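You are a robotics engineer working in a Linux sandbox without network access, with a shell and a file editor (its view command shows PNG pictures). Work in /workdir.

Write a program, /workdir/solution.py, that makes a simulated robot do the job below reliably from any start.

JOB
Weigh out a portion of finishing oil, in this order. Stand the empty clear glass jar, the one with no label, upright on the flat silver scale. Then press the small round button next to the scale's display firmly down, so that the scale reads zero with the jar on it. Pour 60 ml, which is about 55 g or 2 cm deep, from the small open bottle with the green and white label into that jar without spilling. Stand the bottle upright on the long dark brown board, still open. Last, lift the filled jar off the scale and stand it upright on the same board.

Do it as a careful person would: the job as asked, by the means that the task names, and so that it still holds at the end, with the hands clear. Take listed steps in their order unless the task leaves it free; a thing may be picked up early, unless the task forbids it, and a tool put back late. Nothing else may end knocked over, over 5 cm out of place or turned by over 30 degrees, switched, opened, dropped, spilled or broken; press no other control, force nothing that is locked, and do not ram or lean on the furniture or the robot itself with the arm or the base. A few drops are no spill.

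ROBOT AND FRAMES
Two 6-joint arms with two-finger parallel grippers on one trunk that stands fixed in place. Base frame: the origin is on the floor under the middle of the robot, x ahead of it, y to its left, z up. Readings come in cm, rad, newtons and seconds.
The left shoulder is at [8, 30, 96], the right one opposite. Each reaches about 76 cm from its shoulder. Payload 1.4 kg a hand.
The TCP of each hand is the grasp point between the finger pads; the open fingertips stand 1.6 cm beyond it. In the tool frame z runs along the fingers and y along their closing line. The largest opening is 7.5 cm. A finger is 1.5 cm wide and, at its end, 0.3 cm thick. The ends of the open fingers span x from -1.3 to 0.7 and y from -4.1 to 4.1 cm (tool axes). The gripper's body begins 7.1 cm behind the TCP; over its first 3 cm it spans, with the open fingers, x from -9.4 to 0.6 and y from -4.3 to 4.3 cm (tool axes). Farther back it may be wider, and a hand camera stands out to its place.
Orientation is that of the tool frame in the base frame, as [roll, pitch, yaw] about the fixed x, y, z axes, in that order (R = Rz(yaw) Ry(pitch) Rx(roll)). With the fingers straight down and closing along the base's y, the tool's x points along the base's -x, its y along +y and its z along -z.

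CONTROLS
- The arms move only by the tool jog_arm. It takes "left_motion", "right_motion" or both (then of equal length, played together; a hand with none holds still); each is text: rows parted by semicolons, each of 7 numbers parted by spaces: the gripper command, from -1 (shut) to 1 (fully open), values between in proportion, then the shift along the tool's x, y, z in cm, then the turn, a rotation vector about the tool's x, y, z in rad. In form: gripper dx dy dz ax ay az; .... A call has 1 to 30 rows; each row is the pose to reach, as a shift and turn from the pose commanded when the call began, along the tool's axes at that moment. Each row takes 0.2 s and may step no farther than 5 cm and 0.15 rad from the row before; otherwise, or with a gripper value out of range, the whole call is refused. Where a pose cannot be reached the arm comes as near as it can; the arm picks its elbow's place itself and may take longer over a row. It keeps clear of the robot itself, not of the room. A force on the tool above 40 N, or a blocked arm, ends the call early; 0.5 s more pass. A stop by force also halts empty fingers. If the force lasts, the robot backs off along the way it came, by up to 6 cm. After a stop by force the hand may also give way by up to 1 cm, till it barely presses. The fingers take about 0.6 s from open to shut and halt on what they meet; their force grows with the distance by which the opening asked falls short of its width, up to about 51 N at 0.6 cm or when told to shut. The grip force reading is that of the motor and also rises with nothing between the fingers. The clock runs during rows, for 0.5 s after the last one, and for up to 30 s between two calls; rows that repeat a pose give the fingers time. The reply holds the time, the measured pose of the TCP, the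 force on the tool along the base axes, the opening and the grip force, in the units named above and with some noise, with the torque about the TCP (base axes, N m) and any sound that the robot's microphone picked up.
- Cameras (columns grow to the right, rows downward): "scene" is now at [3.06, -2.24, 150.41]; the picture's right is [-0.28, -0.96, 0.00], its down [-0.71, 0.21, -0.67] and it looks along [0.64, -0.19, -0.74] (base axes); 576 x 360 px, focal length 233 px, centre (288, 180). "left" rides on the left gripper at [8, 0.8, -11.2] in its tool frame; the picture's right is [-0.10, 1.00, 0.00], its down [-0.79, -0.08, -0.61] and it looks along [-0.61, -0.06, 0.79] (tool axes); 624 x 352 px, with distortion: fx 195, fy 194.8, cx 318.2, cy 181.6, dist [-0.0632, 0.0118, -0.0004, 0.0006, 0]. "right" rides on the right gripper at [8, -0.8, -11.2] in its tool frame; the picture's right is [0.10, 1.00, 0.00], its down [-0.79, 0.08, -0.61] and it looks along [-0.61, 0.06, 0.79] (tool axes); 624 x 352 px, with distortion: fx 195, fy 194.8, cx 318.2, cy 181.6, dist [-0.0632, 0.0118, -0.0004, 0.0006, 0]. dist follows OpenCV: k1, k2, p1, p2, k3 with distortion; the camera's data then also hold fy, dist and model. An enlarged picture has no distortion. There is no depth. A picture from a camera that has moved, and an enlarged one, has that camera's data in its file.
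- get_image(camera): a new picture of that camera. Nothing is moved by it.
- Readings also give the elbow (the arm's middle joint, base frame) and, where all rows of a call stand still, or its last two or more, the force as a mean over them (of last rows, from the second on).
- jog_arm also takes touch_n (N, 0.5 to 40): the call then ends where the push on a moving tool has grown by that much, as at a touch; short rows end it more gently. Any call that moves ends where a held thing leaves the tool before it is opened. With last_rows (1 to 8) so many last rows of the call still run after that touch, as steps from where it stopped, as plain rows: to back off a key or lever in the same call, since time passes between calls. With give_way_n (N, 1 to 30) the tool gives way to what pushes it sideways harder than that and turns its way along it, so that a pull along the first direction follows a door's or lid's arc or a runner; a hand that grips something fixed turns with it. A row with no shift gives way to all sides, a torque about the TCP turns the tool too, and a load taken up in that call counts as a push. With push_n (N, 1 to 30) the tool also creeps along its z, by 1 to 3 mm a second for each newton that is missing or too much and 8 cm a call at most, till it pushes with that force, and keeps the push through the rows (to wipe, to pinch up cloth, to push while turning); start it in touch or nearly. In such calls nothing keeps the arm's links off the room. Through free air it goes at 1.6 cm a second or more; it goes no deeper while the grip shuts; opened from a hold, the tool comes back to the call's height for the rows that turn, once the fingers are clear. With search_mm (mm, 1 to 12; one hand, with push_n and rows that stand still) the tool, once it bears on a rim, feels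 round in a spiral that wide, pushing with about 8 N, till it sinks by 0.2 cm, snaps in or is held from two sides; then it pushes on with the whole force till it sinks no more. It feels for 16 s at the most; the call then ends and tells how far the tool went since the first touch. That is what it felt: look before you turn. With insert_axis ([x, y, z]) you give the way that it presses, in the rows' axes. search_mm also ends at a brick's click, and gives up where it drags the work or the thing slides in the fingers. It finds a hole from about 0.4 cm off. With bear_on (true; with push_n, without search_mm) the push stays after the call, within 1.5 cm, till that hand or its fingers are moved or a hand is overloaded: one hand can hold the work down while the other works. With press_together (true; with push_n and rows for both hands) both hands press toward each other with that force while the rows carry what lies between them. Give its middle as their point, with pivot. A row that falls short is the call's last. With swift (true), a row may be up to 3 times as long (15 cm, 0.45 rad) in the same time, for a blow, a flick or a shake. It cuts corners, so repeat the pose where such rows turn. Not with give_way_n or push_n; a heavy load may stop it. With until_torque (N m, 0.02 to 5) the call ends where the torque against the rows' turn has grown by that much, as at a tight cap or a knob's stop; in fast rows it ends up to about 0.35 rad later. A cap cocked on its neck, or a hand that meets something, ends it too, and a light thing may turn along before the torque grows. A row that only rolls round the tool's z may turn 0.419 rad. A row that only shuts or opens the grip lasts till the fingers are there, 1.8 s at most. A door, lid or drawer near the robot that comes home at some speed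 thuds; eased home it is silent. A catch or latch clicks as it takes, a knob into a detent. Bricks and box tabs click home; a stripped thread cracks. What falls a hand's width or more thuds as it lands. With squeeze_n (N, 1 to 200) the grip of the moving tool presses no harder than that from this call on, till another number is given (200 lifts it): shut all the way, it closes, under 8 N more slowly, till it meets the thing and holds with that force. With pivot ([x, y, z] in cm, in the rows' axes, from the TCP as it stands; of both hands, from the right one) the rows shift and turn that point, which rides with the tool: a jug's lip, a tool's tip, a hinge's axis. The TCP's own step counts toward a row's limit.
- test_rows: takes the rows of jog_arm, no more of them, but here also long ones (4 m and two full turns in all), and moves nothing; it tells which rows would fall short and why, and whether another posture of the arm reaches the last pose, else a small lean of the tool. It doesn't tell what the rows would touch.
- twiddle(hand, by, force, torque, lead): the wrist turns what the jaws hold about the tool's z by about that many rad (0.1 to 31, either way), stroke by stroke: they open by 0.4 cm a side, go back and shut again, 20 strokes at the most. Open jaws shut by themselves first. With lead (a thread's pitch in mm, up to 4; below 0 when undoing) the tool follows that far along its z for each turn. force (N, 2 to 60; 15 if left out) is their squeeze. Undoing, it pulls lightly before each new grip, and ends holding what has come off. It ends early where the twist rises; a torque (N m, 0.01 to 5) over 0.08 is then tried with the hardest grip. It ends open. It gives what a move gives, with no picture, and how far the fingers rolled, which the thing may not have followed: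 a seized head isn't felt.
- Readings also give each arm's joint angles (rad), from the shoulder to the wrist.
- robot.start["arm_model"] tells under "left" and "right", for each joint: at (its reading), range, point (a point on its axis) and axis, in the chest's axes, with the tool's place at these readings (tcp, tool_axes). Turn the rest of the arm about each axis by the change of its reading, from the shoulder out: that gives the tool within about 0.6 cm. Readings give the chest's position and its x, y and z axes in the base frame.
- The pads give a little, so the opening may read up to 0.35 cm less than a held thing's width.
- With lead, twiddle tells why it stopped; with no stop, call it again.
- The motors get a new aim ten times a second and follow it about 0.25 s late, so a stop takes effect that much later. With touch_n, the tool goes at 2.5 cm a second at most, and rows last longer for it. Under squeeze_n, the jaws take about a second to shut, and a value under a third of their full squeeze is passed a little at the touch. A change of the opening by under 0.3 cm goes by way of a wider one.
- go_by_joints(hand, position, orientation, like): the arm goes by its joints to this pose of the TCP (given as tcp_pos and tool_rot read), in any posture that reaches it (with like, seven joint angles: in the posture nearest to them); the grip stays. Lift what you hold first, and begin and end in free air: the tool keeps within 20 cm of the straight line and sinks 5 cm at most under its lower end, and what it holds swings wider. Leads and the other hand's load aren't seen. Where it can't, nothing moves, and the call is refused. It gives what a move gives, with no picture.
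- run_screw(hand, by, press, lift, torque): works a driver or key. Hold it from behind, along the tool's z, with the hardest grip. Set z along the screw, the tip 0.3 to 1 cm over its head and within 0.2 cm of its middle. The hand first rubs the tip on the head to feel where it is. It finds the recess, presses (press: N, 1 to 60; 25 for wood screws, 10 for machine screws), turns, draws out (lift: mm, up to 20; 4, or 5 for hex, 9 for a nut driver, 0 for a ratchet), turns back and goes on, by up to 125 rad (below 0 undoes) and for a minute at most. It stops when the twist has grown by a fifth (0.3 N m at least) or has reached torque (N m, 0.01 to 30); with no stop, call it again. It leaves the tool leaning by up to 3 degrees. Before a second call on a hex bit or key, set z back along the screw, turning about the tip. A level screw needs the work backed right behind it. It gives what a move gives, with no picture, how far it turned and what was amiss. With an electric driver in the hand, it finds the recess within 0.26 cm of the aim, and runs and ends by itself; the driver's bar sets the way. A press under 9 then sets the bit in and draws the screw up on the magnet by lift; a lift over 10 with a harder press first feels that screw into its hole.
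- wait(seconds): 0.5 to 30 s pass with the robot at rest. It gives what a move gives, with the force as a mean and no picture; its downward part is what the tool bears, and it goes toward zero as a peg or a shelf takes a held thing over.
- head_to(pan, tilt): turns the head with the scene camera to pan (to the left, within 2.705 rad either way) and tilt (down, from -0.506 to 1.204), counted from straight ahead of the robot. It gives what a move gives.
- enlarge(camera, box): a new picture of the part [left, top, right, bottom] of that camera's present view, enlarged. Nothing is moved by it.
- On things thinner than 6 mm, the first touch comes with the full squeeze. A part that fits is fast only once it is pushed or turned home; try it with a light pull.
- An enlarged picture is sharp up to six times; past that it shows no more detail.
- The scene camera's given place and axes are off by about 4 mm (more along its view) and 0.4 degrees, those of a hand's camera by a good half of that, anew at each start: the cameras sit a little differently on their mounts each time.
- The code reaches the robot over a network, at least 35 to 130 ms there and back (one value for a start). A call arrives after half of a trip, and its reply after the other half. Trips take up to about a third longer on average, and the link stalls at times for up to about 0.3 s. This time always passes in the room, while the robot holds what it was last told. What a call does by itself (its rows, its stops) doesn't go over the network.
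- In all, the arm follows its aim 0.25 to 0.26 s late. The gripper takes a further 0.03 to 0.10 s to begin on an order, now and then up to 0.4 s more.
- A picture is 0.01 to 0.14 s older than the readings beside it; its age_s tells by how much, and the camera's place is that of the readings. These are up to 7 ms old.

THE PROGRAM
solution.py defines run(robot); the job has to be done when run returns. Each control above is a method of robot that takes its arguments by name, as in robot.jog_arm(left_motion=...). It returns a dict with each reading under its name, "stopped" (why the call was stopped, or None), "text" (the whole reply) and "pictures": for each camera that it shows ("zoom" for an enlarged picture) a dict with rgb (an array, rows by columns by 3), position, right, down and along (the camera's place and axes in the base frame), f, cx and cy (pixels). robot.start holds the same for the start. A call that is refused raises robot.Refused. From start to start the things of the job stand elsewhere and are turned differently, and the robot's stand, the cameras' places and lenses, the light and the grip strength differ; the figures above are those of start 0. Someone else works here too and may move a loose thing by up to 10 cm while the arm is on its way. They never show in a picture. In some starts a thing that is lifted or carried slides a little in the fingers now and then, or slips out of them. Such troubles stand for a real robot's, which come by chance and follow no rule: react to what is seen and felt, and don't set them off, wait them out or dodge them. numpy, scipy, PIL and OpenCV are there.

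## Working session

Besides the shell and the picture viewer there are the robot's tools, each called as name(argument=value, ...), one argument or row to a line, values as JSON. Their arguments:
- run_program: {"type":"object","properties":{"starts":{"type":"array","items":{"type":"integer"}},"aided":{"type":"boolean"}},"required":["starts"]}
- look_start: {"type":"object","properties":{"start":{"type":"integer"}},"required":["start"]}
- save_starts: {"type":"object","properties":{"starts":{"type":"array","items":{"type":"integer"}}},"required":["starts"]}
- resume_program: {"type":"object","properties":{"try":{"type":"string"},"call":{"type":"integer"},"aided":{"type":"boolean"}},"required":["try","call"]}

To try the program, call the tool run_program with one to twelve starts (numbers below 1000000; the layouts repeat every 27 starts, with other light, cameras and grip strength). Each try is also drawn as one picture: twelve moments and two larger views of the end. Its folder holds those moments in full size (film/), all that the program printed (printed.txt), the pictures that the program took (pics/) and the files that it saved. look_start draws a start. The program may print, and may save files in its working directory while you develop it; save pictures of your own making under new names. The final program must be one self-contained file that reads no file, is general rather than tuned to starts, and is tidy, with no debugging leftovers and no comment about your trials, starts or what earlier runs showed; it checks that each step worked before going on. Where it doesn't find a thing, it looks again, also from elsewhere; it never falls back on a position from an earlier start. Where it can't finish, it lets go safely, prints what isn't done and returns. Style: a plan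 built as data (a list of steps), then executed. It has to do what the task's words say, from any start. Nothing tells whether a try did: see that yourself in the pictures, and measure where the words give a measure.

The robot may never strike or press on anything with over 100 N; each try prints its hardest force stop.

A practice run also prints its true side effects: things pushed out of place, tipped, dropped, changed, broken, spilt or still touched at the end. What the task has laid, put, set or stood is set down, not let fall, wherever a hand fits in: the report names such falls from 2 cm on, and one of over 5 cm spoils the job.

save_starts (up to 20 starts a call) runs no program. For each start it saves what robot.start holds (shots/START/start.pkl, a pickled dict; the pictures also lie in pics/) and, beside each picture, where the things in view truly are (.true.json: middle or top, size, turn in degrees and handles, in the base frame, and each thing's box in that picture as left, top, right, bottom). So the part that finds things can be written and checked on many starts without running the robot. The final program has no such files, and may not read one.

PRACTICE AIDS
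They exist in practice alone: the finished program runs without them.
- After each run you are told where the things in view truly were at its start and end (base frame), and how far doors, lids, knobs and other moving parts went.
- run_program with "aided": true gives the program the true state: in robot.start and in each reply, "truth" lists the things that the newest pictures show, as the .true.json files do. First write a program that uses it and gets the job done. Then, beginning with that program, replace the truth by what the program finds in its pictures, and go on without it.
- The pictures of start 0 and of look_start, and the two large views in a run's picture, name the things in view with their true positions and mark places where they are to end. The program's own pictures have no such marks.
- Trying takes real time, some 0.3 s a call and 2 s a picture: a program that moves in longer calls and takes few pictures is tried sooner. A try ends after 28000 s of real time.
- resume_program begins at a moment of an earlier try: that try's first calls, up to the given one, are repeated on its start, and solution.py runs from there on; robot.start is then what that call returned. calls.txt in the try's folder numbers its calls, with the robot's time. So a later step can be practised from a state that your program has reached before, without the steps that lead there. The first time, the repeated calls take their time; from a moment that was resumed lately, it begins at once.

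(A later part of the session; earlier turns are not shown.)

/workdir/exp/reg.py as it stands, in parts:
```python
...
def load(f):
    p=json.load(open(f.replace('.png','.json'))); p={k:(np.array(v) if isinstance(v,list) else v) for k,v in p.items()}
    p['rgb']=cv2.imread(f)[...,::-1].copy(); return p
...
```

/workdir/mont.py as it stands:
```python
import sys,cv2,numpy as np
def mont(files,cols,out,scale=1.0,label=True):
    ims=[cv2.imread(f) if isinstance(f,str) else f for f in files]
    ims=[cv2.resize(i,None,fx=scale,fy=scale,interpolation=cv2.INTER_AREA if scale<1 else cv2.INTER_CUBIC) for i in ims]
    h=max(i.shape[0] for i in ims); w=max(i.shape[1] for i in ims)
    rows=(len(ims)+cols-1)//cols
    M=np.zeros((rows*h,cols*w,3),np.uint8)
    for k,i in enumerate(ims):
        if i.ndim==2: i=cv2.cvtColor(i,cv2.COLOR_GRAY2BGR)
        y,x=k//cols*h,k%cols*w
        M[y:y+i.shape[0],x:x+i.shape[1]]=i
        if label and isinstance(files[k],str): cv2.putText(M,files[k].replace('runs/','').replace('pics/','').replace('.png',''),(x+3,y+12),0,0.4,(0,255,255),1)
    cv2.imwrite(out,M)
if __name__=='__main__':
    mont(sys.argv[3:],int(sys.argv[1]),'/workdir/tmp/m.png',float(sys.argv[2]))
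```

run_program(
  starts=[0,1,3,4,7,9,13,15],
  aided=true,
)

```text
start 0: the program ran to its end; ended at 22 s after 26 calls; force stops 0; side effects: none; picture: runs/004_start0/film.png
truly, at the start (base frame, cm): clean spare jar middle [64.3, -29.3, 91.2], turned 15.0 degrees; bench scale pan top [63.3, -11.0, 89.8], turned -90.0 degrees; bench scale tare button middle [52.9, -16.5, 89.9], slid to -0.0 (shut 0.0, open 0.2); linseed oil bottle middle [69.2, 4.5, 95.9], turned 156.0 degrees; walnut board middle [67.0, 18.0, 88.6], turned 0.0 degrees; lid middle [55.0, 29.0, 88.8], turned -90.0 degrees; bench scale middle [61.5, -11.0, 88.9], turned -90.0 degrees; scoop drawer middle [66.6, 29.8, 72.3], slid to 0.0 (shut 0.0, open 33.0); abrasives drawer middle [66.6, -17.7, 72.3], slid to 0.0 (shut 0.0, open 33.0); wax drawer middle [66.6, -57.7, 72.3], slid to 0.0 (shut 0.0, open 33.0); bare ash butter board middle [81.5, -20.5, 88.6], turned 0.0 degrees; vice screw bar middle [41.5, -75.0, 92.6], turned to 0.0 degrees (shut 0.0, open 200.0)
truly, at the end (base frame, cm): clean spare jar middle [64.3, -29.3, 91.2], turned 15.0 degrees; bench scale pan top [63.3, -11.0, 89.8], turned -90.0 degrees; bench scale tare button middle [52.9, -16.5, 89.9], slid to -0.0 (shut 0.0, open 0.2); linseed oil bottle middle [69.2, 4.5, 95.9], turned 156.0 degrees; walnut board middle [67.0, 18.0, 88.6], turned 0.0 degrees; bench scale middle [61.5, -11.0, 88.9], turned -90.0 degrees; bare ash butter board middle [81.5, -20.5, 88.6], turned 0.0 degrees; abrasives drawer middle [66.6, -17.7, 72.3], slid to 0.0 (shut 0.0, open 33.0); finished stirring paddle middle [88.0, -32.1, 88.6], turned 0.0 degrees; finished pan turner middle [88.0, -39.0, 88.6],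 turned -1.0 degrees; sanding block middle [92.5, -5.0, 89.5], turned -87.0 degrees; scoop drawer middle [66.6, 29.8, 72.3], slid to 0.0 (shut 0.0, open 33.0); wax drawer middle [66.6, -57.7, 72.3], slid to 0.0 (shut 0.0, open 33.0); rough-carved serving spoon middle [87.6, 31.4, 88.8], turned 2.0 degrees; oil brush middle [98.5, -1.0, 88.8], turned -86.0 degrees; pencil-marked ash board middle [99.0, -20.5, 88.6], turned 0.0 degrees
truly, parts that move: bench scale tare button slides from 0 (shut) to 2 (open) mm: -0 at the start, -0 to -0 on the way, -0 at the end; scoop drawer slides from 0 (shut) to 330 (open) mm: 0 at the start, 0 to 0 on the way, 0 at the end; abrasives drawer slides from 0 (shut) to 330 (open) mm: 0 at the start, 0 to 0 on the way, 0 at the end; wax drawer slides from 0 (shut) to 330 (open) mm: 0 at the start, 0 to 0 on the way, 0 at the end; vice screw bar turns from 0 (shut) to 200 (open) degrees: 0 at the start, 0 to 0 on the way, 0 at the end; vice jaw slides from 0 (shut) to 80 (open) mm: 0 at the start, 0 to 0 on the way, 0 at the end
1 move left [36.67 29.85 97.58] err [-0.08  0.02 -0.47] rot [0.01 0.69 0.  ] F [-0.1, -0.1, -1.3] w 7.52 0.1 None dq [-0.    0.01  0.    0.01 -0.01  0.    0.  ]
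2 move left [ 37.  52. 110.] err [ 0.   -0.04 -0.29] rot [ 0.14  0.58 -0.07] F [4.7, 1.4, 4.4] w 7.52 0.2 None dq [ 0.    0.    0.    0.01 -0.    0.01 -0.  ]
3 move right [ 36.77 -30.17  97.43] err [-0.16  0.03 -0.6 ] rot [-0.    0.92  0.07] F [0.5, -0.3, -2.2] w 7.52 0.0 None dq [ 0.    0.01  0.    0.01 -0.01  0.    0.  ]
4 move right [ 37. -52. 110.] err [ 0.16 -0.05 -0.08] rot [0.16 0.72 0.19] F [2.3, -1.5, 2.5] w 7.52 0.0 None dq [ 0.    0.01  0.   -0.01  0.01  0.   -0.  ]
6 look scene
7 zoom [92, 20, 88] 3.776824034334764
8 zoom [88, -35, 88] 3.776824034334764
9 zoom [56, 28, 88] 3.776824034334764
10 zoom [54, -40, 88] 3.776824034334764
11 zoom [56, -6, 88] 3.776824034334764
12 zoom [ 64.3 -29.3  91.2] 6
13 zoom [69.2  4.5 95.9] 6
14 zoom [ 60.3 -11.   89.8] 6
15 move right [ 56.3 -29.4 102.2] err [-0.3  -0.2  -0.14] rot [ 0.05  0.28 -0.35] F [-4.3, -0.9, -1.9] w 7.52 0.0 None dq [-0.   -0.01  0.    0.01 -0.    0.    0.  ]
16 look right
17 move right [ 60.3  -29.35  98.7 ] err [-0.27 -0.22 -0.13] rot [ 0.05  0.23 -0.35] F [-5.4, 0.1, -1.0] w 7.52 0.1 None dq [-0.01 -0.01  0.    0.01 -0.    0.    0.  ]
18 look right
20 move right [ 56.8  -29.39  95.7 ] err [ 0.21 -0.21 -0.45] rot [ 0.05  0.63 -0.35] F [5.5, 0.0, 0.8] w 7.52 0.0 None dq [-0.01  0.02  0.   -0.01  0.    0.    0.  ]
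22 move left [ 59.93   8.24 105.9 ] err [-0.11  0.26  0.18] rot [-0.03  0.13  0.38] F [-2.9, 1.9, -0.7] w 7.52 0.0 None dq [-0.   -0.01  0.    0.    0.01  0.    0.  ]
23 look left
24 move left [61.78  7.49 98.9 ] err [0.03 0.26 0.66] rot [-0.32 -0.44  0.33] F [-0.6, 0.7, 1.1] w 7.52 0.1 None dq [-0.   -0.01  0.   -0.    0.   -0.    0.  ]
25 look left

start 1: the program ran to its end; ended at 21 s after 26 calls; force stops 0; side effects: none; picture: runs/004_start1/film.png
truly, at the start (base frame, cm): clean spare jar middle [59.5, -41.5, 91.2], turned 1.0 degrees; bench scale pan top [63.3, -16.0, 89.8], turned -90.0 degrees; bench scale tare button middle [52.9, -21.5, 89.9], slid to -0.0 (shut 0.0, open 0.2); linseed oil bottle middle [68.8, -1.2, 95.9], turned 116.0 degrees; walnut board middle [74.0, 12.6, 88.6], turned -12.0 degrees; lid middle [55.0, 24.0, 88.8], turned -90.0 degrees; vice screw bar middle [41.5, -80.0, 92.6], turned to 0.0 degrees (shut 0.0, open 200.0); scoop drawer middle [66.6, 24.8, 72.3], slid to 0.0 (shut 0.0, open 33.0); vice jaw middle [49.0, -80.0, 95.0], slid to 0.0 (shut 0.0, open 8.0); wax drawer middle [66.6, -62.7, 72.3], slid to 0.0 (shut 0.0, open 33.0)
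truly, at the end (base frame, cm): clean spare jar middle [59.5, -41.5, 91.2], turned 1.0 degrees; bench scale pan top [63.3, -16.0, 89.8], turned -90.0 degrees; bench scale tare button middle [52.9, -21.5, 89.9], slid to -0.0 (shut 0.0, open 0.2); linseed oil bottle middle [68.8, -1.2, 95.9], turned 116.0 degrees; walnut board middle [74.0, 12.6, 88.6], turned -12.0 degrees; bench scale middle [61.5, -16.0, 88.9], turned -90.0 degrees; lid middle [55.0, 24.0, 88.8], turned -90.0 degrees; abrasives drawer middle [66.6, -22.7, 72.3], slid to 0.0 (shut 0.0, open 33.0); bare ash butter board middle [81.5, -25.5, 88.6], turned 0.0 degrees; wax drawer middle [66.6, -62.7, 72.3], slid to 0.0 (shut 0.0, open 33.0); sanding block middle [92.5, -10.0, 89.5], turned -87.0 degrees; scoop drawer middle [66.6, 24.8, 72.3], slid to 0.0 (shut 0.0, open 33.0); finished stirring paddle middle [88.0, -37.1, 88.6], turned 0.0 degrees; finished pan turner middle [88.0, -44.0, 88.6], turned -1.0 degrees; rough-carved serving spoon middle [87.6, 26.4, 88.8], turned 2.0 degrees; oil brush middle [98.5, -6.0, 88.8], turned -86.0 degrees
truly, parts that move: bench scale tare button slides from 0 (shut) to 2 (open) mm: -0 at the start, -0 to -0 on the way, -0 at the end; vice screw bar turns from 0 (shut) to 200 (open) degrees: 0 at the start, 0 to 0 on the way, 0 at the end; scoop drawer slides from 0 (shut) to 330 (open) mm: 0 at the start, 0 to 0 on the way, 0 at the end; vice jaw slides from 0 (shut) to 80 (open) mm: 0 at the start, 0 to 0 on the way, 0 at the end; wax drawer slides from 0 (shut) to 330 (open) mm: 0 at the start, 0 to 0 on the way, 0 at the end; abrasives drawer slides from 0 (shut) to 330 (open) mm: 0 at the start, 0 to 0 on the way, 0 at the end
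1 move left [36.74 30.03 97.56] err [-0.1   0.04 -0.49] rot [-0.06  0.92  0.06] F [-0.6, -0.6, -1.6] w 7.49 0.1 None dq [-0.    0.01  0.    0.01 -0.   -0.    0.  ]
2 move left [ 37.  52. 110.] err [ 0.08  0.03 -0.29] rot [-0.13  0.81 -0.09] F [2.3, 1.7, 2.0] w 7.49 0.0 None dq [ 0.    0.01  0.   -0.    0.    0.   -0.  ]
3 move right [ 24.68 -58.21  97.26] err [ 0.    0.19 -0.57] rot [ 0.64  0.57 -0.24] F [-1.7, 3.4, -2.5] w 7.5 0.1 None dq [ 0.    0.01  0.    0.01 -0.01  0.    0.01]
4 move right [ 37. -52. 110.] err [-0.04 -0.14 -0.11] rot [0.25 0.52 0.3 ] F [1.4, -2.9, 2.4] w 7.5 0.0 None dq [-0.01  0.01  0.   -0.01  0.01 -0.01 -0.01]
6 look scene
7 zoom [92, 20, 88] 3.015764222069911
8 zoom [88, -35, 88] 3.015764222069911
9 zoom [56, 28, 88] 3.015764222069911
10 zoom [54, -40, 88] 3.015764222069911
11 zoom [56, -6, 88] 3.015764222069911
12 zoom [ 59.5 -41.5  91.2] 6
13 zoom [68.8 -1.2 95.9] 6
14 zoom [ 60.3 -16.   89.8] 6
15 move right [ 51.68 -39.82 102.2 ] err [-0.3  -0.11 -0.15] rot [ 0.33  0.33 -0.5 ] F [-4.3, 1.1, -1.3] w 7.5 0.1 None dq [-0.   -0.01  0.    0.01  0.    0.    0.01]
16 look right
17 move right [ 55.59 -40.66  98.7 ] err [-0.37 -0.08 -0.01] rot [ 0.27  0.23 -0.54] F [-4.8, 0.9, -1.3] w 7.5 0.0 None dq [-0.   -0.01  0.    0.01  0.    0.    0.01]
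18 look right
20 move right [ 52.17 -39.92  95.7 ] err [ 0.07 -0.19 -0.31] rot [ 0.32  0.45 -0.49] F [3.9, -1.0, 0.2] w 7.5 0.1 None dq [-0.    0.01  0.   -0.01  0.    0.    0.01]
22 move left [ 59.84   3.25 105.9 ] err [-0.3   0.37  0.31] rot [-0.15 -0.13  0.75] F [-5.1, 3.4, -1.0] w 7.49 0.1 None dq [-0.   -0.02  0.    0.02 -0.01  0.01  0.01]
23 look left
24 move left [61.64  2.36 98.9 ] err [-0.11  0.21  0.92] rot [-0.32 -0.49  0.64] F [0.8, 0.6, 2.0] w 7.49 0.1 None dq [-0.   -0.02  0.    0.    0.01  0.01  0.01]
25 look left

start 3: the program ran to its end; ended at 22 s after 26 calls; force stops 0; side effects: spare jar was dragged, not carried; picture: runs/004_start3/film.png
truly, at the start (base frame, cm): clean spare jar middle [44.8, -29.4, 91.2], turned -103.0 degrees; bench scale pan top [53.3, -6.0, 89.8], turned -90.0 degrees; bench scale tare button middle [42.9, -11.5, 89.9], slid to -0.0 (shut 0.0, open 0.2); linseed oil bottle middle [60.3, 9.5, 95.9], turned 103.0 degrees; walnut board middle [53.8, 23.6, 88.6], turned -174.0 degrees; scoop drawer middle [56.6, 34.8, 72.3], slid to 0.0 (shut 0.0, open 33.0); bench scale middle [51.5, -6.0, 88.9], turned -90.0 degrees; abrasives drawer middle [56.6, -12.7, 72.3], slid to 0.0 (shut 0.0, open 33.0); wax drawer middle [56.6, -52.7, 72.3], slid to 0.0 (shut 0.0, open 33.0); bare ash butter board middle [71.5, -15.5, 88.6], turned 0.0 degrees
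truly, at the end (base frame, cm): clean spare jar middle [47.6, -38.5, 91.2], turned -103.0 degrees; bench scale pan top [53.3, -6.0, 89.8], turned -90.0 degrees; bench scale tare button middle [42.9, -11.5, 89.9], slid to -0.0 (shut 0.0, open 0.2); linseed oil bottle middle [60.3, 9.5, 95.9], turned 103.0 degrees; walnut board middle [53.8, 23.6, 88.6], turned -174.0 degrees; bench scale middle [51.5, -6.0, 88.9], turned -90.0 degrees; sanding block middle [82.5, 0.0, 89.5], turned -87.0 degrees; scoop drawer middle [56.6, 34.8, 72.3], slid to 0.0 (shut 0.0, open 33.0); abrasives drawer middle [56.6, -12.7, 72.3], slid to 0.0 (shut 0.0, open 33.0); bare ash butter board middle [71.5, -15.5, 88.6], turned 0.0 degrees; rough-carved serving spoon middle [77.6, 36.4, 88.8], turned 2.0 degrees; oil brush middle [88.5, 4.0, 88.8], turned -86.0 degrees; wax drawer middle [56.6, -52.7, 72.3], slid to 0.0 (shut 0.0, open 33.0); vice jaw middle [39.0, -70.0, 95.0], slid to 0.0 (shut 0.0, open 8.0); vice screw bar middle [31.5, -70.0, 92.6], turned to 0.0 degrees (shut 0.0, open 200.0); finished stirring paddle middle [78.0, -27.1, 88.6], turned 0.0 degrees
truly, parts that move: bench scale tare button slides from 0 (shut) to 2 (open) mm: -0 at the start, -0 to -0 on the way, -0 at the end; scoop drawer slides from 0 (shut) to 330 (open) mm: 0 at the start, 0 to 0 on the way, 0 at the end; abrasives drawer slides from 0 (shut) to 330 (open) mm: 0 at the start, 0 to 0 on the way, 0 at the end; wax drawer slides from 0 (shut) to 330 (open) mm: 0 at the start, 0 to 0 on the way, 0 at the end; vice jaw slides from 0 (shut) to 80 (open) mm: 0 at the start, 0 to 0 on the way, 0 at the end; vice screw bar turns from 0 (shut) to 200 (open) degrees: 0 at the start, 0 to 0 on the way, 0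 at the end
1 move left [27.66 29.83 97.49] err [-0.23 -0.01 -0.31] rot [0.01 0.69 0.  ] F [0.0, -0.6, -2.6] w 7.51 0.1 None dq [ 0.    0.    0.    0.01 -0.    0.    0.  ]
2 move left [ 37.  52. 110.] err [-0.09 -0.12 -0.26] rot [-0.    0.62 -0.32] F [-0.9, -2.1, -0.6] w 7.51 0.1 None dq [ 0.   -0.    0.    0.01  0.    0.   -0.  ]
3 move right [ 27.58 -30.07  97.43] err [-0.19  0.04 -0.21] rot [-0.01  0.63 -0.  ] F [0.8, 1.2, -2.0] w 7.5 0.2 None dq [ 0.    0.    0.    0.01 -0.    0.    0.  ]
4 move right [ 37. -52. 110.] err [-0.23  0.16 -0.03] rot [-0.26  0.52  0.03] F [-1.3, 2.5, 0.6] w 7.5 0.0 None dq [ 0.   -0.01  0.    0.    0.01  0.01 -0.  ]
6 look scene
7 zoom [92, 20, 88] 3.0715532286212914
8 zoom [88, -35, 88] 3.0715532286212914
9 zoom [56, 28, 88] 3.0715532286212914
10 zoom [54, -40, 88] 3.0715532286212914
11 zoom [56, -6, 88] 3.0715532286212914
12 zoom [ 44.8 -29.4  91.2] 6
13 zoom [60.3  9.5 95.9] 6
14 zoom [50.3 -6.  89.8] 6
15 move right [ 36.8  -29.52 102.2 ] err [ 0.04 -0.01  0.01] rot [0.05 0.11 0.2 ] F [-0.5, -2.2, -1.5] w 7.5 0.0 None dq [-0.    0.    0.   -0.    0.   -0.01 -0.  ]
16 look right
17 move right [ 40.8  -29.46  98.7 ] err [ 0.14 -0.06  0.42] rot [ 0.06 -0.17  0.2 ] F [-0.3, 0.2, 2.3] w 7.5 0.2 None dq [-0.01  0.    0.   -0.01  0.01 -0.01 -0.  ]
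18 look right
20 move right [ 37.3  -29.52  95.7 ] err [ 0.06 -0.02  0.3 ] rot [0.05 0.4  0.2 ] F [2.5, -0.3, 1.9] w 7.5 0.1 None dq [-0.    0.01  0.   -0.02  0.02 -0.   -0.  ]
22 move left [ 50.94  13.03 105.9 ] err [-0.3   0.29 -0.26] rot [-0.06  0.68  0.45] F [-4.8, 3.6, -4.1] w 7.51 0.2 None dq [-0.   -0.01  0.    0.01  0.01  0.    0.01]
23 look left
24 move left [52.82 12.33 98.9 ] err [0.   0.2  0.62] rot [-0.41 -0.16  0.34] F [1.6, -0.2, 2.6] w 7.51 0.1 None dq [-0.   -0.01  0.   -0.01  0.02  0.    0.01]
25 look left

start 4: the program ran to its end; ended at 20 s after 26 calls; force stops 0; side effects: none; picture: runs/004_start4/film.png
truly, at the start (base frame, cm): clean spare jar middle [46.3, -21.4, 91.2], turned -150.0 degrees; bench scale pan top [53.3, -6.0, 89.8], turned -90.0 degrees; bench scale tare button middle [42.9, -11.5, 89.9], slid to -0.0 (shut 0.0, open 0.2); linseed oil bottle middle [48.5, 12.4, 95.9], turned 124.0 degrees; walnut board middle [57.0, 23.0, 88.6], turned 0.0 degrees; scoop drawer middle [56.6, 34.8, 72.3], slid to 0.0 (shut 0.0, open 33.0); bench scale middle [51.5, -6.0, 88.9], turned -90.0 degrees; abrasives drawer middle [56.6, -12.7, 72.3], slid to 0.0 (shut 0.0, open 33.0); wax drawer middle [56.6, -52.7, 72.3], slid to 0.0 (shut 0.0, open 33.0); bare ash butter board middle [71.5, -15.5, 88.6], turned 0.0 degrees
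truly, at the end (base frame, cm): clean spare jar middle [46.3, -21.4, 91.2], turned -150.0 degrees; bench scale pan top [53.3, -6.0, 89.8], turned -90.0 degrees; bench scale tare button middle [42.9, -11.5, 89.9], slid to -0.0 (shut 0.0, open 0.2); linseed oil bottle middle [48.5, 12.4, 95.9], turned 124.0 degrees; walnut board middle [57.0, 23.0, 88.6], turned 0.0 degrees; bench scale middle [51.5, -6.0, 88.9], turned -90.0 degrees; lid middle [45.0, 34.0, 88.8], turned -90.0 degrees; abrasives drawer middle [56.6, -12.7, 72.3], slid to 0.0 (shut 0.0, open 33.0); bare ash butter board middle [71.5, -15.5, 88.6], turned 0.0 degrees; scoop drawer middle [56.6, 34.8, 72.3], slid to 0.0 (shut 0.0, open 33.0); finished stirring paddle middle [78.0, -27.1, 88.6], turned 0.0 degrees; wax drawer middle [56.6, -52.7, 72.3], slid to 0.0 (shut 0.0, open 33.0); finished pan turner middle [78.0, -34.0, 88.6], turned -1.0 degrees
truly, parts that move: bench scale tare button slides from 0 (shut) to 2 (open) mm: -0 at the start, -0 to -0 on the way, -0 at the end; scoop drawer slides from 0 (shut) to 330 (open) mm: 0 at the start, 0 to 0 on the way, 0 at the end; abrasives drawer slides from 0 (shut) to 330 (open) mm: 0 at the start, 0 to 0 on the way, 0 at the end; wax drawer slides from 0 (shut) to 330 (open) mm: 0 at the start, 0 to 0 on the way, 0 at the end; vice jaw slides from 0 (shut) to 80 (open) mm: 0 at the start, 0 to 0 on the way, 0 at the end; vice screw bar turns from 0 (shut) to 200 (open) degrees: 0 at the start, 0 to 0 on the way, 0 at the end
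1 move left [27.49 29.84 97.84] err [-0.08  0.   -0.41] rot [ 0.    0.57 -0.11] F [-0.6, -0.4, -1.5] w 7.49 0.0 None dq [ 0.    0.01  0.    0.01 -0.01  0.   -0.  ]
2 move left [ 37.  52. 110.] err [-0.1  -0.09  0.34] rot [ 0.4  -0.08 -0.41] F [0.3, -1.0, 1.4] w 7.49 0.1 None dq [-0.   -0.01  0.   -0.01  0.01 -0.   -0.01]
3 move right [ 27.66 -30.04  97.45] err [-0.09  0.03 -0.37] rot [-0.    0.57 -0.  ] F [0.7, 0.1, -2.9] w 7.5 0.1 None dq [ 0.    0.01  0.    0.01 -0.01  0.    0.  ]
4 move right [ 37. -52. 110.] err [-0.17  0.1  -0.04] rot [-0.18  0.47  0.29] F [-0.9, 1.9, -1.7] w 7.5 0.0 None dq [-0.   -0.    0.    0.    0.01  0.   -0.01]
6 look scene
7 zoom [92, 20, 88] 4.0201005025125625
8 zoom [88, -35, 88] 4.0201005025125625
9 zoom [56, 28, 88] 4.0201005025125625
10 zoom [54, -40, 88] 4.0201005025125625
11 zoom [56, -6, 88] 4.0201005025125625
12 zoom [ 46.3 -21.4  91.2] 6
13 zoom [48.5 12.4 95.9] 6
14 zoom [50.3 -6.  89.8] 6
15 move right [ 38.48 -23.07 102.2 ] err [-0.08 -0.06  0.41] rot [ 0.03 -0.41 -0.06] F [0.4, 0.6, 2.5] w 7.5 0.0 None dq [-0.   -0.01  0.   -0.01  0.01 -0.   -0.  ]
16 look right
17 move right [ 42.39 -22.23  98.7 ] err [-0.04 -0.01  0.42] rot [ 0.06 -0.52  0.06] F [-1.0, -0.6, 1.9] w 7.5 0.1 None dq [-0.   -0.01  0.   -0.    0.01  0.   -0.  ]
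18 look right
20 move right [ 38.97 -22.97  95.7 ] err [0.09 0.06 0.12] rot [-0.1   0.21  0.06] F [3.5, 0.5, 1.5] w 7.5 0.1 None dq [ 0.    0.01  0.   -0.01  0.01  0.    0.  ]
22 move left [ 39.26  16.23 105.9 ] err [-0.19  0.01  0.2 ] rot [-0.4   0.03 -0.02] F [-0.3, 1.5, 1.7] w 7.49 0.0 None dq [ 0.   -0.01  0.   -0.    0.01 -0.    0.01]
23 look left
24 move left [41.11 15.46 98.9 ] err [-0.08 -0.15  0.37] rot [-0.38 -0.17  0.08] F [0.0, -1.1, 2.6] w 7.49 0.1 None dq [ 0.01 -0.01  0.   -0.01  0.01  0.    0.01]
25 look left

start 7: the program ran to its end; ended at 23 s after 26 calls; force stops 0; side effects: spare jar was dragged, not carried; picture: runs/004_start7/film.png
truly, at the start (base frame, cm): clean spare jar middle [62.8, -31.1, 91.2], turned 98.0 degrees; bench scale pan top [58.3, -6.0, 89.8], turned -90.0 degrees; bench scale tare button middle [47.9, -11.5, 89.9], slid to -0.0 (shut 0.0, open 0.2); linseed oil bottle middle [65.5, 10.0, 95.9], turned -61.0 degrees; walnut board middle [57.6, 21.7, 88.6], turned 3.0 degrees; lid middle [50.0, 34.0, 88.8], turned -90.0 degrees; bench scale middle [56.5, -6.0, 88.9], turned -90.0 degrees; abrasives drawer middle [61.6, -12.7, 72.3], slid to 0.0 (shut 0.0, open 33.0); scoop drawer middle [61.6, 34.8, 72.3], slid to 0.0 (shut 0.0, open 33.0); wax drawer middle [61.6, -52.7, 72.3], slid to 0.0 (shut 0.0, open 33.0); bare ash butter board middle [76.5, -15.5, 88.6], turned 0.0 degrees; vice screw bar middle [36.5, -70.0, 92.6], turned to 0.0 degrees (shut 0.0, open 200.0); vice jaw middle [44.0, -70.0, 95.0], slid to 0.0 (shut 0.0, open 8.0); finished stirring paddle middle [83.0, -27.1, 88.6], turned 0.0 degrees
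truly, at the end (base frame, cm): clean spare jar middle [64.8, -23.9, 91.2], turned 100.0 degrees; bench scale pan top [58.3, -6.0, 89.8], turned -90.0 degrees; linseed oil bottle middle [65.5, 10.0, 95.9], turned -61.0 degrees; walnut board middle [57.6, 21.7, 88.6], turned 3.0 degrees; bench scale middle [56.5, -6.0, 88.9], turned -90.0 degrees; lid middle [50.0, 34.0, 88.8], turned -90.0 degrees; bare ash butter board middle [76.5, -15.5, 88.6], turned 0.0 degrees; finished stirring paddle middle [83.0, -27.1, 88.6], turned 0.0 degrees; abrasives drawer middle [61.6, -12.7, 72.3], slid to 0.0 (shut 0.0, open 33.0); finished pan turner middle [83.0, -34.0, 88.6], turned -1.0 degrees; wax drawer middle [61.6, -52.7, 72.3], slid to 0.0 (shut 0.0, open 33.0); sanding block middle [87.5, 0.0, 89.5], turned -87.0 degrees; scoop drawer middle [61.6, 34.8, 72.3], slid to 0.0 (shut 0.0, open 33.0); rough-carved serving spoon middle [82.6, 36.4, 88.8], turned 2.0 degrees; oil brush middle [93.5, 4.0, 88.8], turned -86.0 degrees; vice jaw middle [44.0, -70.0, 95.0], slid to 0.0 (shut 0.0, open 8.0)
truly, parts that move: bench scale tare button slides from 0 (shut) to 2 (open) mm: -0 at the start, -0 to -0 on the way, -0 at the end; abrasives drawer slides from 0 (shut) to 330 (open) mm: 0 at the start, 0 to 0 on the way, 0 at the end; scoop drawer slides from 0 (shut) to 330 (open) mm: 0 at the start, 0 to 0 on the way, 0 at the end; wax drawer slides from 0 (shut) to 330 (open) mm: 0 at the start, 0 to 0 on the way, 0 at the end; vice screw bar turns from 0 (shut) to 200 (open) degrees: 0 at the start, 0 to 0 on the way, 0 at the end; vice jaw slides from 0 (shut) to 80 (open) mm: 0 at the start, 0 to 0 on the way, 0 at the end
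1 move left [27.65 30.02 97.59] err [-0.2  -0.04 -0.42] rot [ 0.01  0.69 -0.11] F [-0.6, 0.6, -2.4] w 7.48 0.1 None dq [ 0.    0.    0.    0.01 -0.01  0.    0.  ]
2 move left [ 37.  52. 110.] err [-0.08 -0.12  0.06] rot [ 0.12  0.21 -0.22] F [1.1, 0.7, 0.8] w 7.48 0.1 None dq [ 0.   -0.    0.   -0.    0.01  0.   -0.  ]
3 move right [ 36.71 -30.06  97.53] err [-0.11  0.06 -0.5 ] rot [ 0.06  0.8  -0.  ] F [-0.9, -0.2, -2.3] w 7.5 0.0 None dq [ 0.    0.01  0.    0.01 -0.   -0.    0.  ]
4 move right [ 37. -52. 110.] err [ 0.04 -0.02 -0.07] rot [0.16 0.72 0.13] F [3.1, -1.0, 1.8] w 7.5 0.0 None dq [ 0.    0.01  0.   -0.01  0.02  0.   -0.  ]
6 look scene
7 zoom [92, 20, 88] 3.5228182546036826
8 zoom [88, -35, 88] 3.5228182546036826
9 zoom [56, 28, 88] 3.5228182546036826
10 zoom [54, -40, 88] 3.5228182546036826
11 zoom [56, -6, 88] 3.5228182546036826
12 zoom [ 62.8 -31.1  91.2] 6
13 zoom [65.5 10.  95.9] 6
14 zoom [55.3 -6.  89.8] 6
15 move right [ 54.8  -30.95 102.2 ] err [-0.28 -0.06 -0.04] rot [ 0.19  0.39 -0.5 ] F [-2.7, 0.5, -0.6] w 7.5 0.1 None dq [ 0.   -0.01  0.    0.01  0.01  0.01  0.01]
16 look right
17 move right [ 58.8  -31.02  98.7 ] err [-0.54 -0.09  0.05] rot [ 0.2   0.56 -0.5 ] F [-5.2, -0.6, -0.5] w 7.5 0.0 None dq [-0.   -0.01  0.    0.01  0.01  0.01  0.01]
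18 look right
20 move right [ 55.3  -30.95  95.7 ] err [-0.02 -0.11 -0.32] rot [ 0.2   0.68 -0.55] F [4.8, 0.4, 0.8] w 7.5 0.0 None dq [-0.    0.01  0.   -0.01  0.01  0.    0.01]
22 move left [ 56.02  13.19 105.9 ] err [-0.32  0.44 -0.03] rot [-0.14  0.46  0.4 ] F [-4.3, 2.0, -1.4] w 7.48 0.1 None dq [-0.01 -0.01  0.    0.01  0.01  0.    0.01]
23 look left
24 move left [57.92 12.55 98.9 ] err [-0.01  0.18  0.75] rot [-0.41 -0.48  0.34] F [-1.3, 1.2, 1.6] w 7.48 0.2 None dq [-0.   -0.01  0.   -0.    0.01  0.    0.01]
25 look left

start 9: the program ran to its end; ended at 22 s after 26 calls; force stops 0; side effects: none; picture: runs/004_start9/film.png
truly, at the start (base frame, cm): clean spare jar middle [48.5, -36.5, 91.2], turned -157.0 degrees; bench scale pan top [53.3, -11.0, 89.8], turned -90.0 degrees; bench scale tare button middle [42.9, -16.5, 89.9], slid to -0.0 (shut 0.0, open 0.2); linseed oil bottle middle [43.6, 2.6, 95.9], turned 122.0 degrees; walnut board middle [49.6, 18.5, 88.6], turned -171.0 degrees; lid middle [45.0, 29.0, 88.8], turned -90.0 degrees; vice screw bar middle [31.5, -75.0, 92.6], turned to 0.0 degrees (shut 0.0, open 200.0); vice jaw middle [39.0, -75.0, 95.0], slid to 0.0 (shut 0.0, open 8.0); scoop drawer middle [56.6, 29.8, 72.3], slid to 0.0 (shut 0.0, open 33.0); wax drawer middle [56.6, -57.7, 72.3], slid to 0.0 (shut 0.0, open 33.0); pasteboard care card middle [65.5, -75.0, 88.0], turned -86.0 degrees
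truly, at the end (base frame, cm): clean spare jar middle [48.5, -36.5, 91.2], turned -157.0 degrees; bench scale pan top [53.3, -11.0, 89.8], turned -90.0 degrees; bench scale tare button middle [42.9, -16.5, 89.9], slid to -0.0 (shut 0.0, open 0.2); linseed oil bottle middle [43.6, 2.6, 95.9], turned 122.0 degrees; walnut board middle [49.6, 18.5, 88.6], turned -171.0 degrees; bench scale middle [51.5, -11.0, 88.9], turned -90.0 degrees; abrasives drawer middle [56.6, -17.7, 72.3], slid to 0.0 (shut 0.0, open 33.0); bare ash butter board middle [71.5, -20.5, 88.6], turned 0.0 degrees; wax drawer middle [56.6, -57.7, 72.3], slid to 0.0 (shut 0.0, open 33.0); finished stirring paddle middle [78.0, -32.1, 88.6], turned 0.0 degrees; finished pan turner middle [78.0, -39.0, 88.6], turned -1.0 degrees; vice jaw middle [39.0, -75.0, 95.0], slid to 0.0 (shut 0.0, open 8.0); scoop drawer middle [56.6, 29.8, 72.3], slid to 0.0 (shut 0.0, open 33.0); vice screw bar middle [31.5, -75.0, 92.6], turned to 0.0 degrees (shut 0.0, open 200.0)
truly, parts that move: bench scale tare button slides from 0 (shut) to 2 (open) mm: -0 at the start, -0 to -0 on the way, -0 at the end; vice screw bar turns from 0 (shut) to 200 (open) degrees: 0 at the start, 0 to 0 on the way, 0 at the end; vice jaw slides from 0 (shut) to 80 (open) mm: 0 at the start, 0 to 0 on the way, 0 at the end; scoop drawer slides from 0 (shut) to 330 (open) mm: 0 at the start, 0 to 0 on the way, 0 at the end; wax drawer slides from 0 (shut) to 330 (open) mm: 0 at the start, 0 to 0 on the way, 0 at the end; abrasives drawer slides from 0 (shut) to 330 (open) mm: 0 at the start, 0 to 0 on the way, 0 at the end
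1 move left [27.61 29.82 97.52] err [-0.02  0.04 -0.25] rot [0.01 0.63 0.  ] F [0.1, -1.0, -1.1] w 7.49 0.1 None dq [-0.    0.01  0.    0.   -0.    0.   -0.  ]
2 move left [ 37.  52. 110.] err [-0.15 -0.1  -0.13] rot [-0.11  0.54 -0.11] F [1.3, -0.3, 1.0] w 7.49 0.0 None dq [-0.   -0.    0.   -0.    0.01  0.   -0.  ]
3 move right [ 25.35 -57.48  97.64] err [ 0.17  0.13 -0.68] rot [ 0.63  0.68 -0.12] F [0.3, -0.2, -2.2] w 7.51 0.0 None dq [ 0.01  0.02  0.    0.01 -0.01  0.    0.01]
4 move right [ 37. -52. 110.] err [ 0.02 -0.27 -0.15] rot [0.37 0.44 0.26] F [2.0, -2.6, 1.6] w 7.51 0.1 None dq [-0.01  0.01  0.   -0.01  0.01 -0.01 -0.01]
6 look scene
7 zoom [92, 20, 88] 3.4307992202729043
8 zoom [88, -35, 88] 3.4307992202729043
9 zoom [56, 28, 88] 3.4307992202729043
10 zoom [54, -40, 88] 3.4307992202729043
11 zoom [56, -6, 88] 3.4307992202729043
12 zoom [ 48.5 -36.5  91.2] 6
13 zoom [43.6  2.6 95.9] 6
14 zoom [ 50.3 -11.   89.8] 6
15 move right [ 40.59 -35.29 102.2 ] err [ 0.11 -0.04 -0.05] rot [0.16 0.26 0.29] F [3.4, -0.8, 1.3] w 7.51 0.0 None dq [-0.    0.01  0.   -0.01  0.01 -0.01 -0.  ]
16 look right
17 move right [ 44.55 -35.9   98.7 ] err [0.11 0.12 0.43] rot [ 0.01 -0.29  0.2 ] F [-0.8, -0.8, 1.9] w 7.51 0.0 None dq [ 0.   -0.    0.   -0.01  0.01 -0.   -0.  ]
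18 look right
20 move right [ 41.09 -35.37  95.7 ] err [0.12 0.06 0.07] rot [0.09 0.21 0.14] F [2.4, -1.5, 1.8] w 7.51 0.0 None dq [ 0.    0.01  0.   -0.01  0.01 -0.    0.  ]
22 move left [ 35.52   8.49 105.9 ] err [0.   0.27 0.08] rot [-0.    0.13  0.51] F [-1.8, 1.6, -0.2] w 7.49 0.1 None dq [-0.   -0.01  0.   -0.    0.01  0.01  0.  ]
23 look left
24 move left [37.13  7.31 98.9 ] err [0.02 0.15 0.42] rot [-0.27 -0.31  0.38] F [-0.7, 0.0, 2.7] w 7.49 0.0 None dq [-0.   -0.01  0.   -0.    0.01  0.01  0.  ]
25 look left

start 13: the program ran to its end; ended at 21 s after 26 calls; force stops 0; side effects: none; picture: runs/004_start13/film.png
truly, at the start (base frame, cm): clean spare jar middle [67.3, -27.0, 91.2], turned 25.0 degrees; bench scale pan top [63.3, -6.0, 89.8], turned -90.0 degrees; bench scale tare button middle [52.9, -11.5, 89.9], slid to -0.0 (shut 0.0, open 0.2); linseed oil bottle middle [53.0, 9.0, 95.9], turned 65.0 degrees; walnut board middle [68.8, 19.6, 88.6], turned -180.0 degrees; scoop drawer middle [66.6, 34.8, 72.3], slid to 0.0 (shut 0.0, open 33.0); bench scale middle [61.5, -6.0, 88.9], turned -90.0 degrees; abrasives drawer middle [66.6, -12.7, 72.3], slid to 0.0 (shut 0.0, open 33.0); wax drawer middle [66.6, -52.7, 72.3], slid to 0.0 (shut 0.0, open 33.0); vice jaw middle [49.0, -70.0, 95.0], slid to 0.0 (shut 0.0, open 8.0); bare ash butter board middle [81.5, -15.5, 88.6], turned 0.0 degrees
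truly, at the end (base frame, cm): clean spare jar middle [67.3, -27.0, 91.2], turned 25.0 degrees; bench scale pan top [63.3, -6.0, 89.8], turned -90.0 degrees; bench scale tare button middle [52.9, -11.5, 89.9], slid to -0.0 (shut 0.0, open 0.2); linseed oil bottle middle [53.0, 9.0, 95.9], turned 65.0 degrees; walnut board middle [68.8, 19.6, 88.6], turned -180.0 degrees; bench scale middle [61.5, -6.0, 88.9], turned -90.0 degrees; bare ash butter board middle [81.5, -15.5, 88.6], turned 0.0 degrees; abrasives drawer middle [66.6, -12.7, 72.3], slid to 0.0 (shut 0.0, open 33.0); finished stirring paddle middle [88.0, -27.1, 88.6], turned 0.0 degrees; finished pan turner middle [88.0, -34.0, 88.6], turned -1.0 degrees; wax drawer middle [66.6, -52.7, 72.3], slid to 0.0 (shut 0.0, open 33.0); scoop drawer middle [66.6, 34.8, 72.3], slid to 0.0 (shut 0.0, open 33.0); pencil-marked ash board middle [99.0, -15.5, 88.6], turned 0.0 degrees; sanding block middle [92.5, 0.0, 89.5], turned -87.0 degrees; vice jaw middle [49.0, -70.0, 95.0], slid to 0.0 (shut 0.0, open 8.0)
truly, parts that move: bench scale tare button slides from 0 (shut) to 2 (open) mm: -0 at the start, -0 to -0 on the way, -0 at the end; scoop drawer slides from 0 (shut) to 330 (open) mm: 0 at the start, 0 to 0 on the way, 0 at the end; abrasives drawer slides from 0 (shut) to 330 (open) mm: 0 at the start, 0 to 0 on the way, 0 at the end; wax drawer slides from 0 (shut) to 330 (open) mm: 0 at the start, 0 to 0 on the way, 0 at the end; vice jaw slides from 0 (shut) to 80 (open) mm: 0 at the start, 0 to 0 on the way, 0 at the end; vice screw bar turns from 0 (shut) to 200 (open) degrees: 0 at the start, 0 to 0 on the way, 0 at the end
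1 move left [36.75 30.29 97.53] err [ 0.08 -0.02 -0.41] rot [-0.06  0.69  0.  ] F [0.8, -0.6, -1.7] w 7.5 0.1 None dq [ 0.    0.02  0.   -0.   -0.   -0.    0.  ]
2 move left [ 37.  52. 110.] err [ 0.03 -0.01 -0.24] rot [ 0.04  0.79 -0.31] F [2.0, 0.2, 1.1] w 7.5 0.0 None dq [ 0.    0.01  0.   -0.    0.01  0.   -0.01]
3 move right [ 36.7  -30.3   97.45] err [ 0.03  0.   -0.45] rot [0.   0.8  0.01] F [3.1, 0.6, 0.4] w 7.48 0.1 None dq [ 0.    0.01  0.    0.   -0.   -0.    0.  ]
4 move right [ 37. -52. 110.] err [-0.02  0.03 -0.26] rot [-0.12  0.91  0.24] F [3.3, -2.3, 1.3] w 7.48 0.1 None dq [ 0.01  0.01  0.   -0.    0.01  0.01 -0.01]
6 look scene
7 zoom [92, 20, 88] 4.062788550323177
8 zoom [88, -35, 88] 4.062788550323177
9 zoom [56, 28, 88] 4.062788550323177
10 zoom [54, -40, 88] 4.062788550323177
11 zoom [56, -6, 88] 4.062788550323177
12 zoom [ 67.3 -27.   91.2] 6
13 zoom [53.   9.  95.9] 6
14 zoom [60.3 -6.  89.8] 6
15 move right [ 59.31 -27.39 102.2 ] err [-0.45 -0.16  0.07] rot [ 0.33  0.41 -0.5 ] F [-5.6, -0.8, -0.9] w 7.48 0.1 None dq [-0.   -0.01  0.    0.01  0.01  0.    0.01]
16 look right
17 move right [ 63.3 -27.2  98.7] err [-0.46 -0.07  0.26] rot [ 0.33  0.53 -0.44] F [-5.1, -0.3, -1.5] w 7.48 0.0 None dq [-0.   -0.01  0.    0.01  0.02  0.    0.01]
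18 look right
20 move right [ 59.81 -27.37  95.7 ] err [ 0.11 -0.07 -0.45] rot [ 0.25  0.81 -0.42] F [5.4, -0.9, -0.5] w 7.48 0.0 None dq [-0.    0.02  0.   -0.01  0.01  0.    0.01]
22 move left [ 43.87  13.08 105.9 ] err [-0.27  0.2  -0.52] rot [0.23 0.89 0.32] F [-1.7, 2.2, -1.5] w 7.5 0.0 None dq [ 0.   -0.    0.    0.01  0.01  0.01  0.01]
23 look left
24 move left [45.7  12.26 98.9 ] err [0.07 0.03 0.48] rot [-0.23 -0.22  0.37] F [-0.3, 1.1, 2.5] w 7.5 0.0 None dq [ 0.   -0.01  0.   -0.01  0.01  0.01  0.01]
25 look left

start 15: the program ran to its end; ended at 21 s after 26 calls; force stops 0; side effects: none; picture: runs/004_start15/film.png
truly, at the start (base frame, cm): clean spare jar middle [48.4, -28.3, 91.2], turned 33.0 degrees; bench scale pan top [53.3, -6.0, 89.8], turned -90.0 degrees; bench scale tare button middle [42.9, -11.5, 89.9], slid to -0.0 (shut 0.0, open 0.2); linseed oil bottle middle [45.0, 7.2, 95.9], turned 96.0 degrees; walnut board middle [59.8, 19.8, 88.6], turned -2.0 degrees; scoop drawer middle [56.6, 34.8, 72.3], slid to 0.0 (shut 0.0, open 33.0); bench scale middle [51.5, -6.0, 88.9], turned -90.0 degrees; abrasives drawer middle [56.6, -12.7, 72.3], slid to 0.0 (shut 0.0, open 33.0); wax drawer middle [56.6, -52.7, 72.3], slid to 0.0 (shut 0.0, open 33.0); bare ash butter board middle [71.5, -15.5, 88.6], turned 0.0 degrees
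truly, at the end (base frame, cm): clean spare jar middle [48.4, -28.3, 91.2], turned 33.0 degrees; bench scale pan top [53.3, -6.0, 89.8], turned -90.0 degrees; bench scale tare button middle [42.9, -11.5, 89.9], slid to -0.0 (shut 0.0, open 0.2); linseed oil bottle middle [45.0, 7.2, 95.9], turned 96.0 degrees; walnut board middle [59.8, 19.8, 88.6], turned -2.0 degrees; bench scale middle [51.5, -6.0, 88.9], turned -90.0 degrees; abrasives drawer middle [56.6, -12.7, 72.3], slid to 0.0 (shut 0.0, open 33.0); bare ash butter board middle [71.5, -15.5, 88.6], turned 0.0 degrees; wax drawer middle [56.6, -52.7, 72.3], slid to 0.0 (shut 0.0, open 33.0); finished stirring paddle middle [78.0, -27.1, 88.6], turned 0.0 degrees; scoop drawer middle [56.6, 34.8, 72.3], slid to 0.0 (shut 0.0, open 33.0); finished pan turner middle [78.0, -34.0, 88.6], turned -1.0 degrees; vice jaw middle [39.0, -70.0, 95.0], slid to 0.0 (shut 0.0, open 8.0); vice screw bar middle [31.5, -70.0, 92.6], turned to 0.0 degrees (shut 0.0, open 200.0)
truly, parts that move: bench scale tare button slides from 0 (shut) to 2 (open) mm: -0 at the start, -0 to -0 on the way, -0 at the end; scoop drawer slides from 0 (shut) to 330 (open) mm: 0 at the start, 0 to 0 on the way, 0 at the end; abrasives drawer slides from 0 (shut) to 330 (open) mm: 0 at the start, 0 to 0 on the way, 0 at the end; wax drawer slides from 0 (shut) to 330 (open) mm: 0 at the start, 0 to 0 on the way, 0 at the end; vice jaw slides from 0 (shut) to 80 (open) mm: 0 at the start, 0 to 0 on the way, 0 at the end; vice screw bar turns from 0 (shut) to 200 (open) degrees: 0 at the start, 0 to 0 on the way, 0 at the end
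1 move left [27.71 29.95 97.5 ] err [-0.08  0.04 -0.41] rot [ 0.    0.57 -0.11] F [0.0, 0.8, -0.9] w 7.52 0.1 None dq [-0.    0.01  0.    0.01 -0.01 -0.   -0.  ]
2 move left [ 37.  52. 110.] err [-0.21 -0.17  0.03] rot [ 0.37  0.25 -0.47] F [1.6, 0.7, 2.5] w 7.52 0.1 None dq [ 0.   -0.01  0.    0.01  0.    0.   -0.01]
3 move right [ 27.57 -29.76  97.45] err [ 0.12  0.   -0.26] rot [ 0.11  0.63 -0.  ] F [-1.2, -0.4, -0.7] w 7.51 0.1 None dq [-0.    0.02  0.   -0.   -0.   -0.    0.  ]
4 move right [ 37. -52. 110.] err [-0.43  0.16 -0.19] rot [-0.01  0.77  0.07] F [-1.3, 2.5, -1.2] w 7.51 0.0 None dq [-0.   -0.01  0.    0.01  0.01  0.   -0.01]
6 look scene
7 zoom [92, 20, 88] 3.08231173380035
8 zoom [88, -35, 88] 3.08231173380035
9 zoom [56, 28, 88] 3.08231173380035
10 zoom [54, -40, 88] 3.08231173380035
11 zoom [56, -6, 88] 3.08231173380035
12 zoom [ 48.4 -28.3  91.2] 6
13 zoom [45.   7.2 95.9] 6
14 zoom [50.3 -6.  89.8] 6
15 move right [ 40.41 -28.62 102.2 ] err [0.   0.1  0.41] rot [ 0.14 -0.63  0.08] F [-0.3, -1.7, 2.4] w 7.51 0.0 None dq [ 0.   -0.01  0.   -0.    0.    0.    0.  ]
16 look right
17 move right [ 44.4  -28.46  98.7 ] err [ 0.05 -0.02  0.29] rot [ 0.13 -0.4  -0.03] F [-0.5, 0.1, 2.1] w 7.51 0.0 None dq [-0. -0.  0. -0.  0. -0.  0.]
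18 look right
20 move right [ 40.91 -28.6   95.7 ] err [ 0.25 -0.05  0.  ] rot [ 0.11  0.29 -0.03] F [3.1, 1.5, 0.6] w 7.51 0.0 None dq [-0.    0.01  0.   -0.01  0.   -0.    0.  ]
22 move left [ 36.37  12.25 105.9 ] err [0.03 0.25 0.27] rot [-0.29 -0.05  0.44] F [1.4, -1.2, 3.4] w 7.52 0.1 None dq [-0.01 -0.    0.   -0.01  0.01  0.    0.  ]
23 look left
24 move left [38.09 11.24 98.9 ] err [0.14 0.22 0.57] rot [-0.48 -0.26  0.28] F [-0.9, -0.7, 2.8] w 7.52 0.1 None dq [-0.01 -0.01  0.   -0.01  0.01 -0.01  0.  ]
25 look left
```

```bash
ls /workdir/runs
```

```text
002_start0
003_start0
004_start0
004_start1
004_start13
004_start15
004_start3
004_start4
004_start7
004_start9
```

```bash
cd /workdir; cat > logs.py <<'EOF'
import pickle,glob,numpy as np
np.set_printoptions(precision=2,suppress=True,linewidth=200)
def read(d):
    out={}
    with open(f'/workdir/runs/{d}/log.pkl','rb') as f:
        while True:
            try: n,name,kw,r=pickle.load(f)
            except EOFError: return out
            r['name']=name; r['kw']=kw; out[n]=r
def pic(r): return list(r['pictures'].values())[0]
def bgr(r): return pic(r)['rgb'][...,::-1].copy()
EOF
python3 - <<'EOF'
from logs import *
from mont import mont
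for s in (3,7):
    L=read(f'004_start{s}')
    print([(n,t['centre']) for n,r in L.items() for t in r['truth'] if 'spare jar' in t['name'] and n>11])
ims=[]
for s in (0,3,7,13):
    L=read(f'004_start{s}')
    ims+=[bgr(L[n])[::-1,::-1] for n in (16,19,21)]
mont(ims,3,'tmp/m.png')
EOF
```

```text
[(12, [44.8, -29.4, 91.2]), (13, [44.8, -29.4, 91.2]), (14, [44.8, -29.4, 91.2]), (15, [44.8, -29.4, 91.2]), (16, [44.8, -29.4, 91.2]), (17, [47.1, -36.8, 91.2]), (18, [47.2, -37.3, 91.2]), (19, [47.6, -38.5, 91.2]), (20, [47.6, -38.5, 91.2]), (21, [47.6, -38.5, 91.2]), (22, [47.6, -38.5, 91.2]), (23, [47.6, -38.5, 91.2]), (24, [47.6, -38.5, 91.2]), (25, [47.6, -38.5, 91.2]), (26, [47.6, -38.5, 91.2])]
[(12, [62.8, -31.1, 91.2]), (13, [62.8, -31.1, 91.2]), (14, [62.8, -31.1, 91.2]), (15, [62.8, -31.1, 91.2]), (16, [62.8, -31.1, 91.2]), (17, [64.5, -25.1, 91.2]), (18, [64.8, -23.9, 91.2]), (19, [64.8, -23.9, 91.2]), (20, [64.8, -23.9, 91.2]), (21, [64.8, -23.9, 91.2]), (22, [64.8, -23.9, 91.2]), (23, [64.8, -23.9, 91.2]), (24, [64.8, -23.9, 91.2]), (25, [64.8, -23.9, 91.2]), (26, [64.8, -23.9, 91.2])]
```

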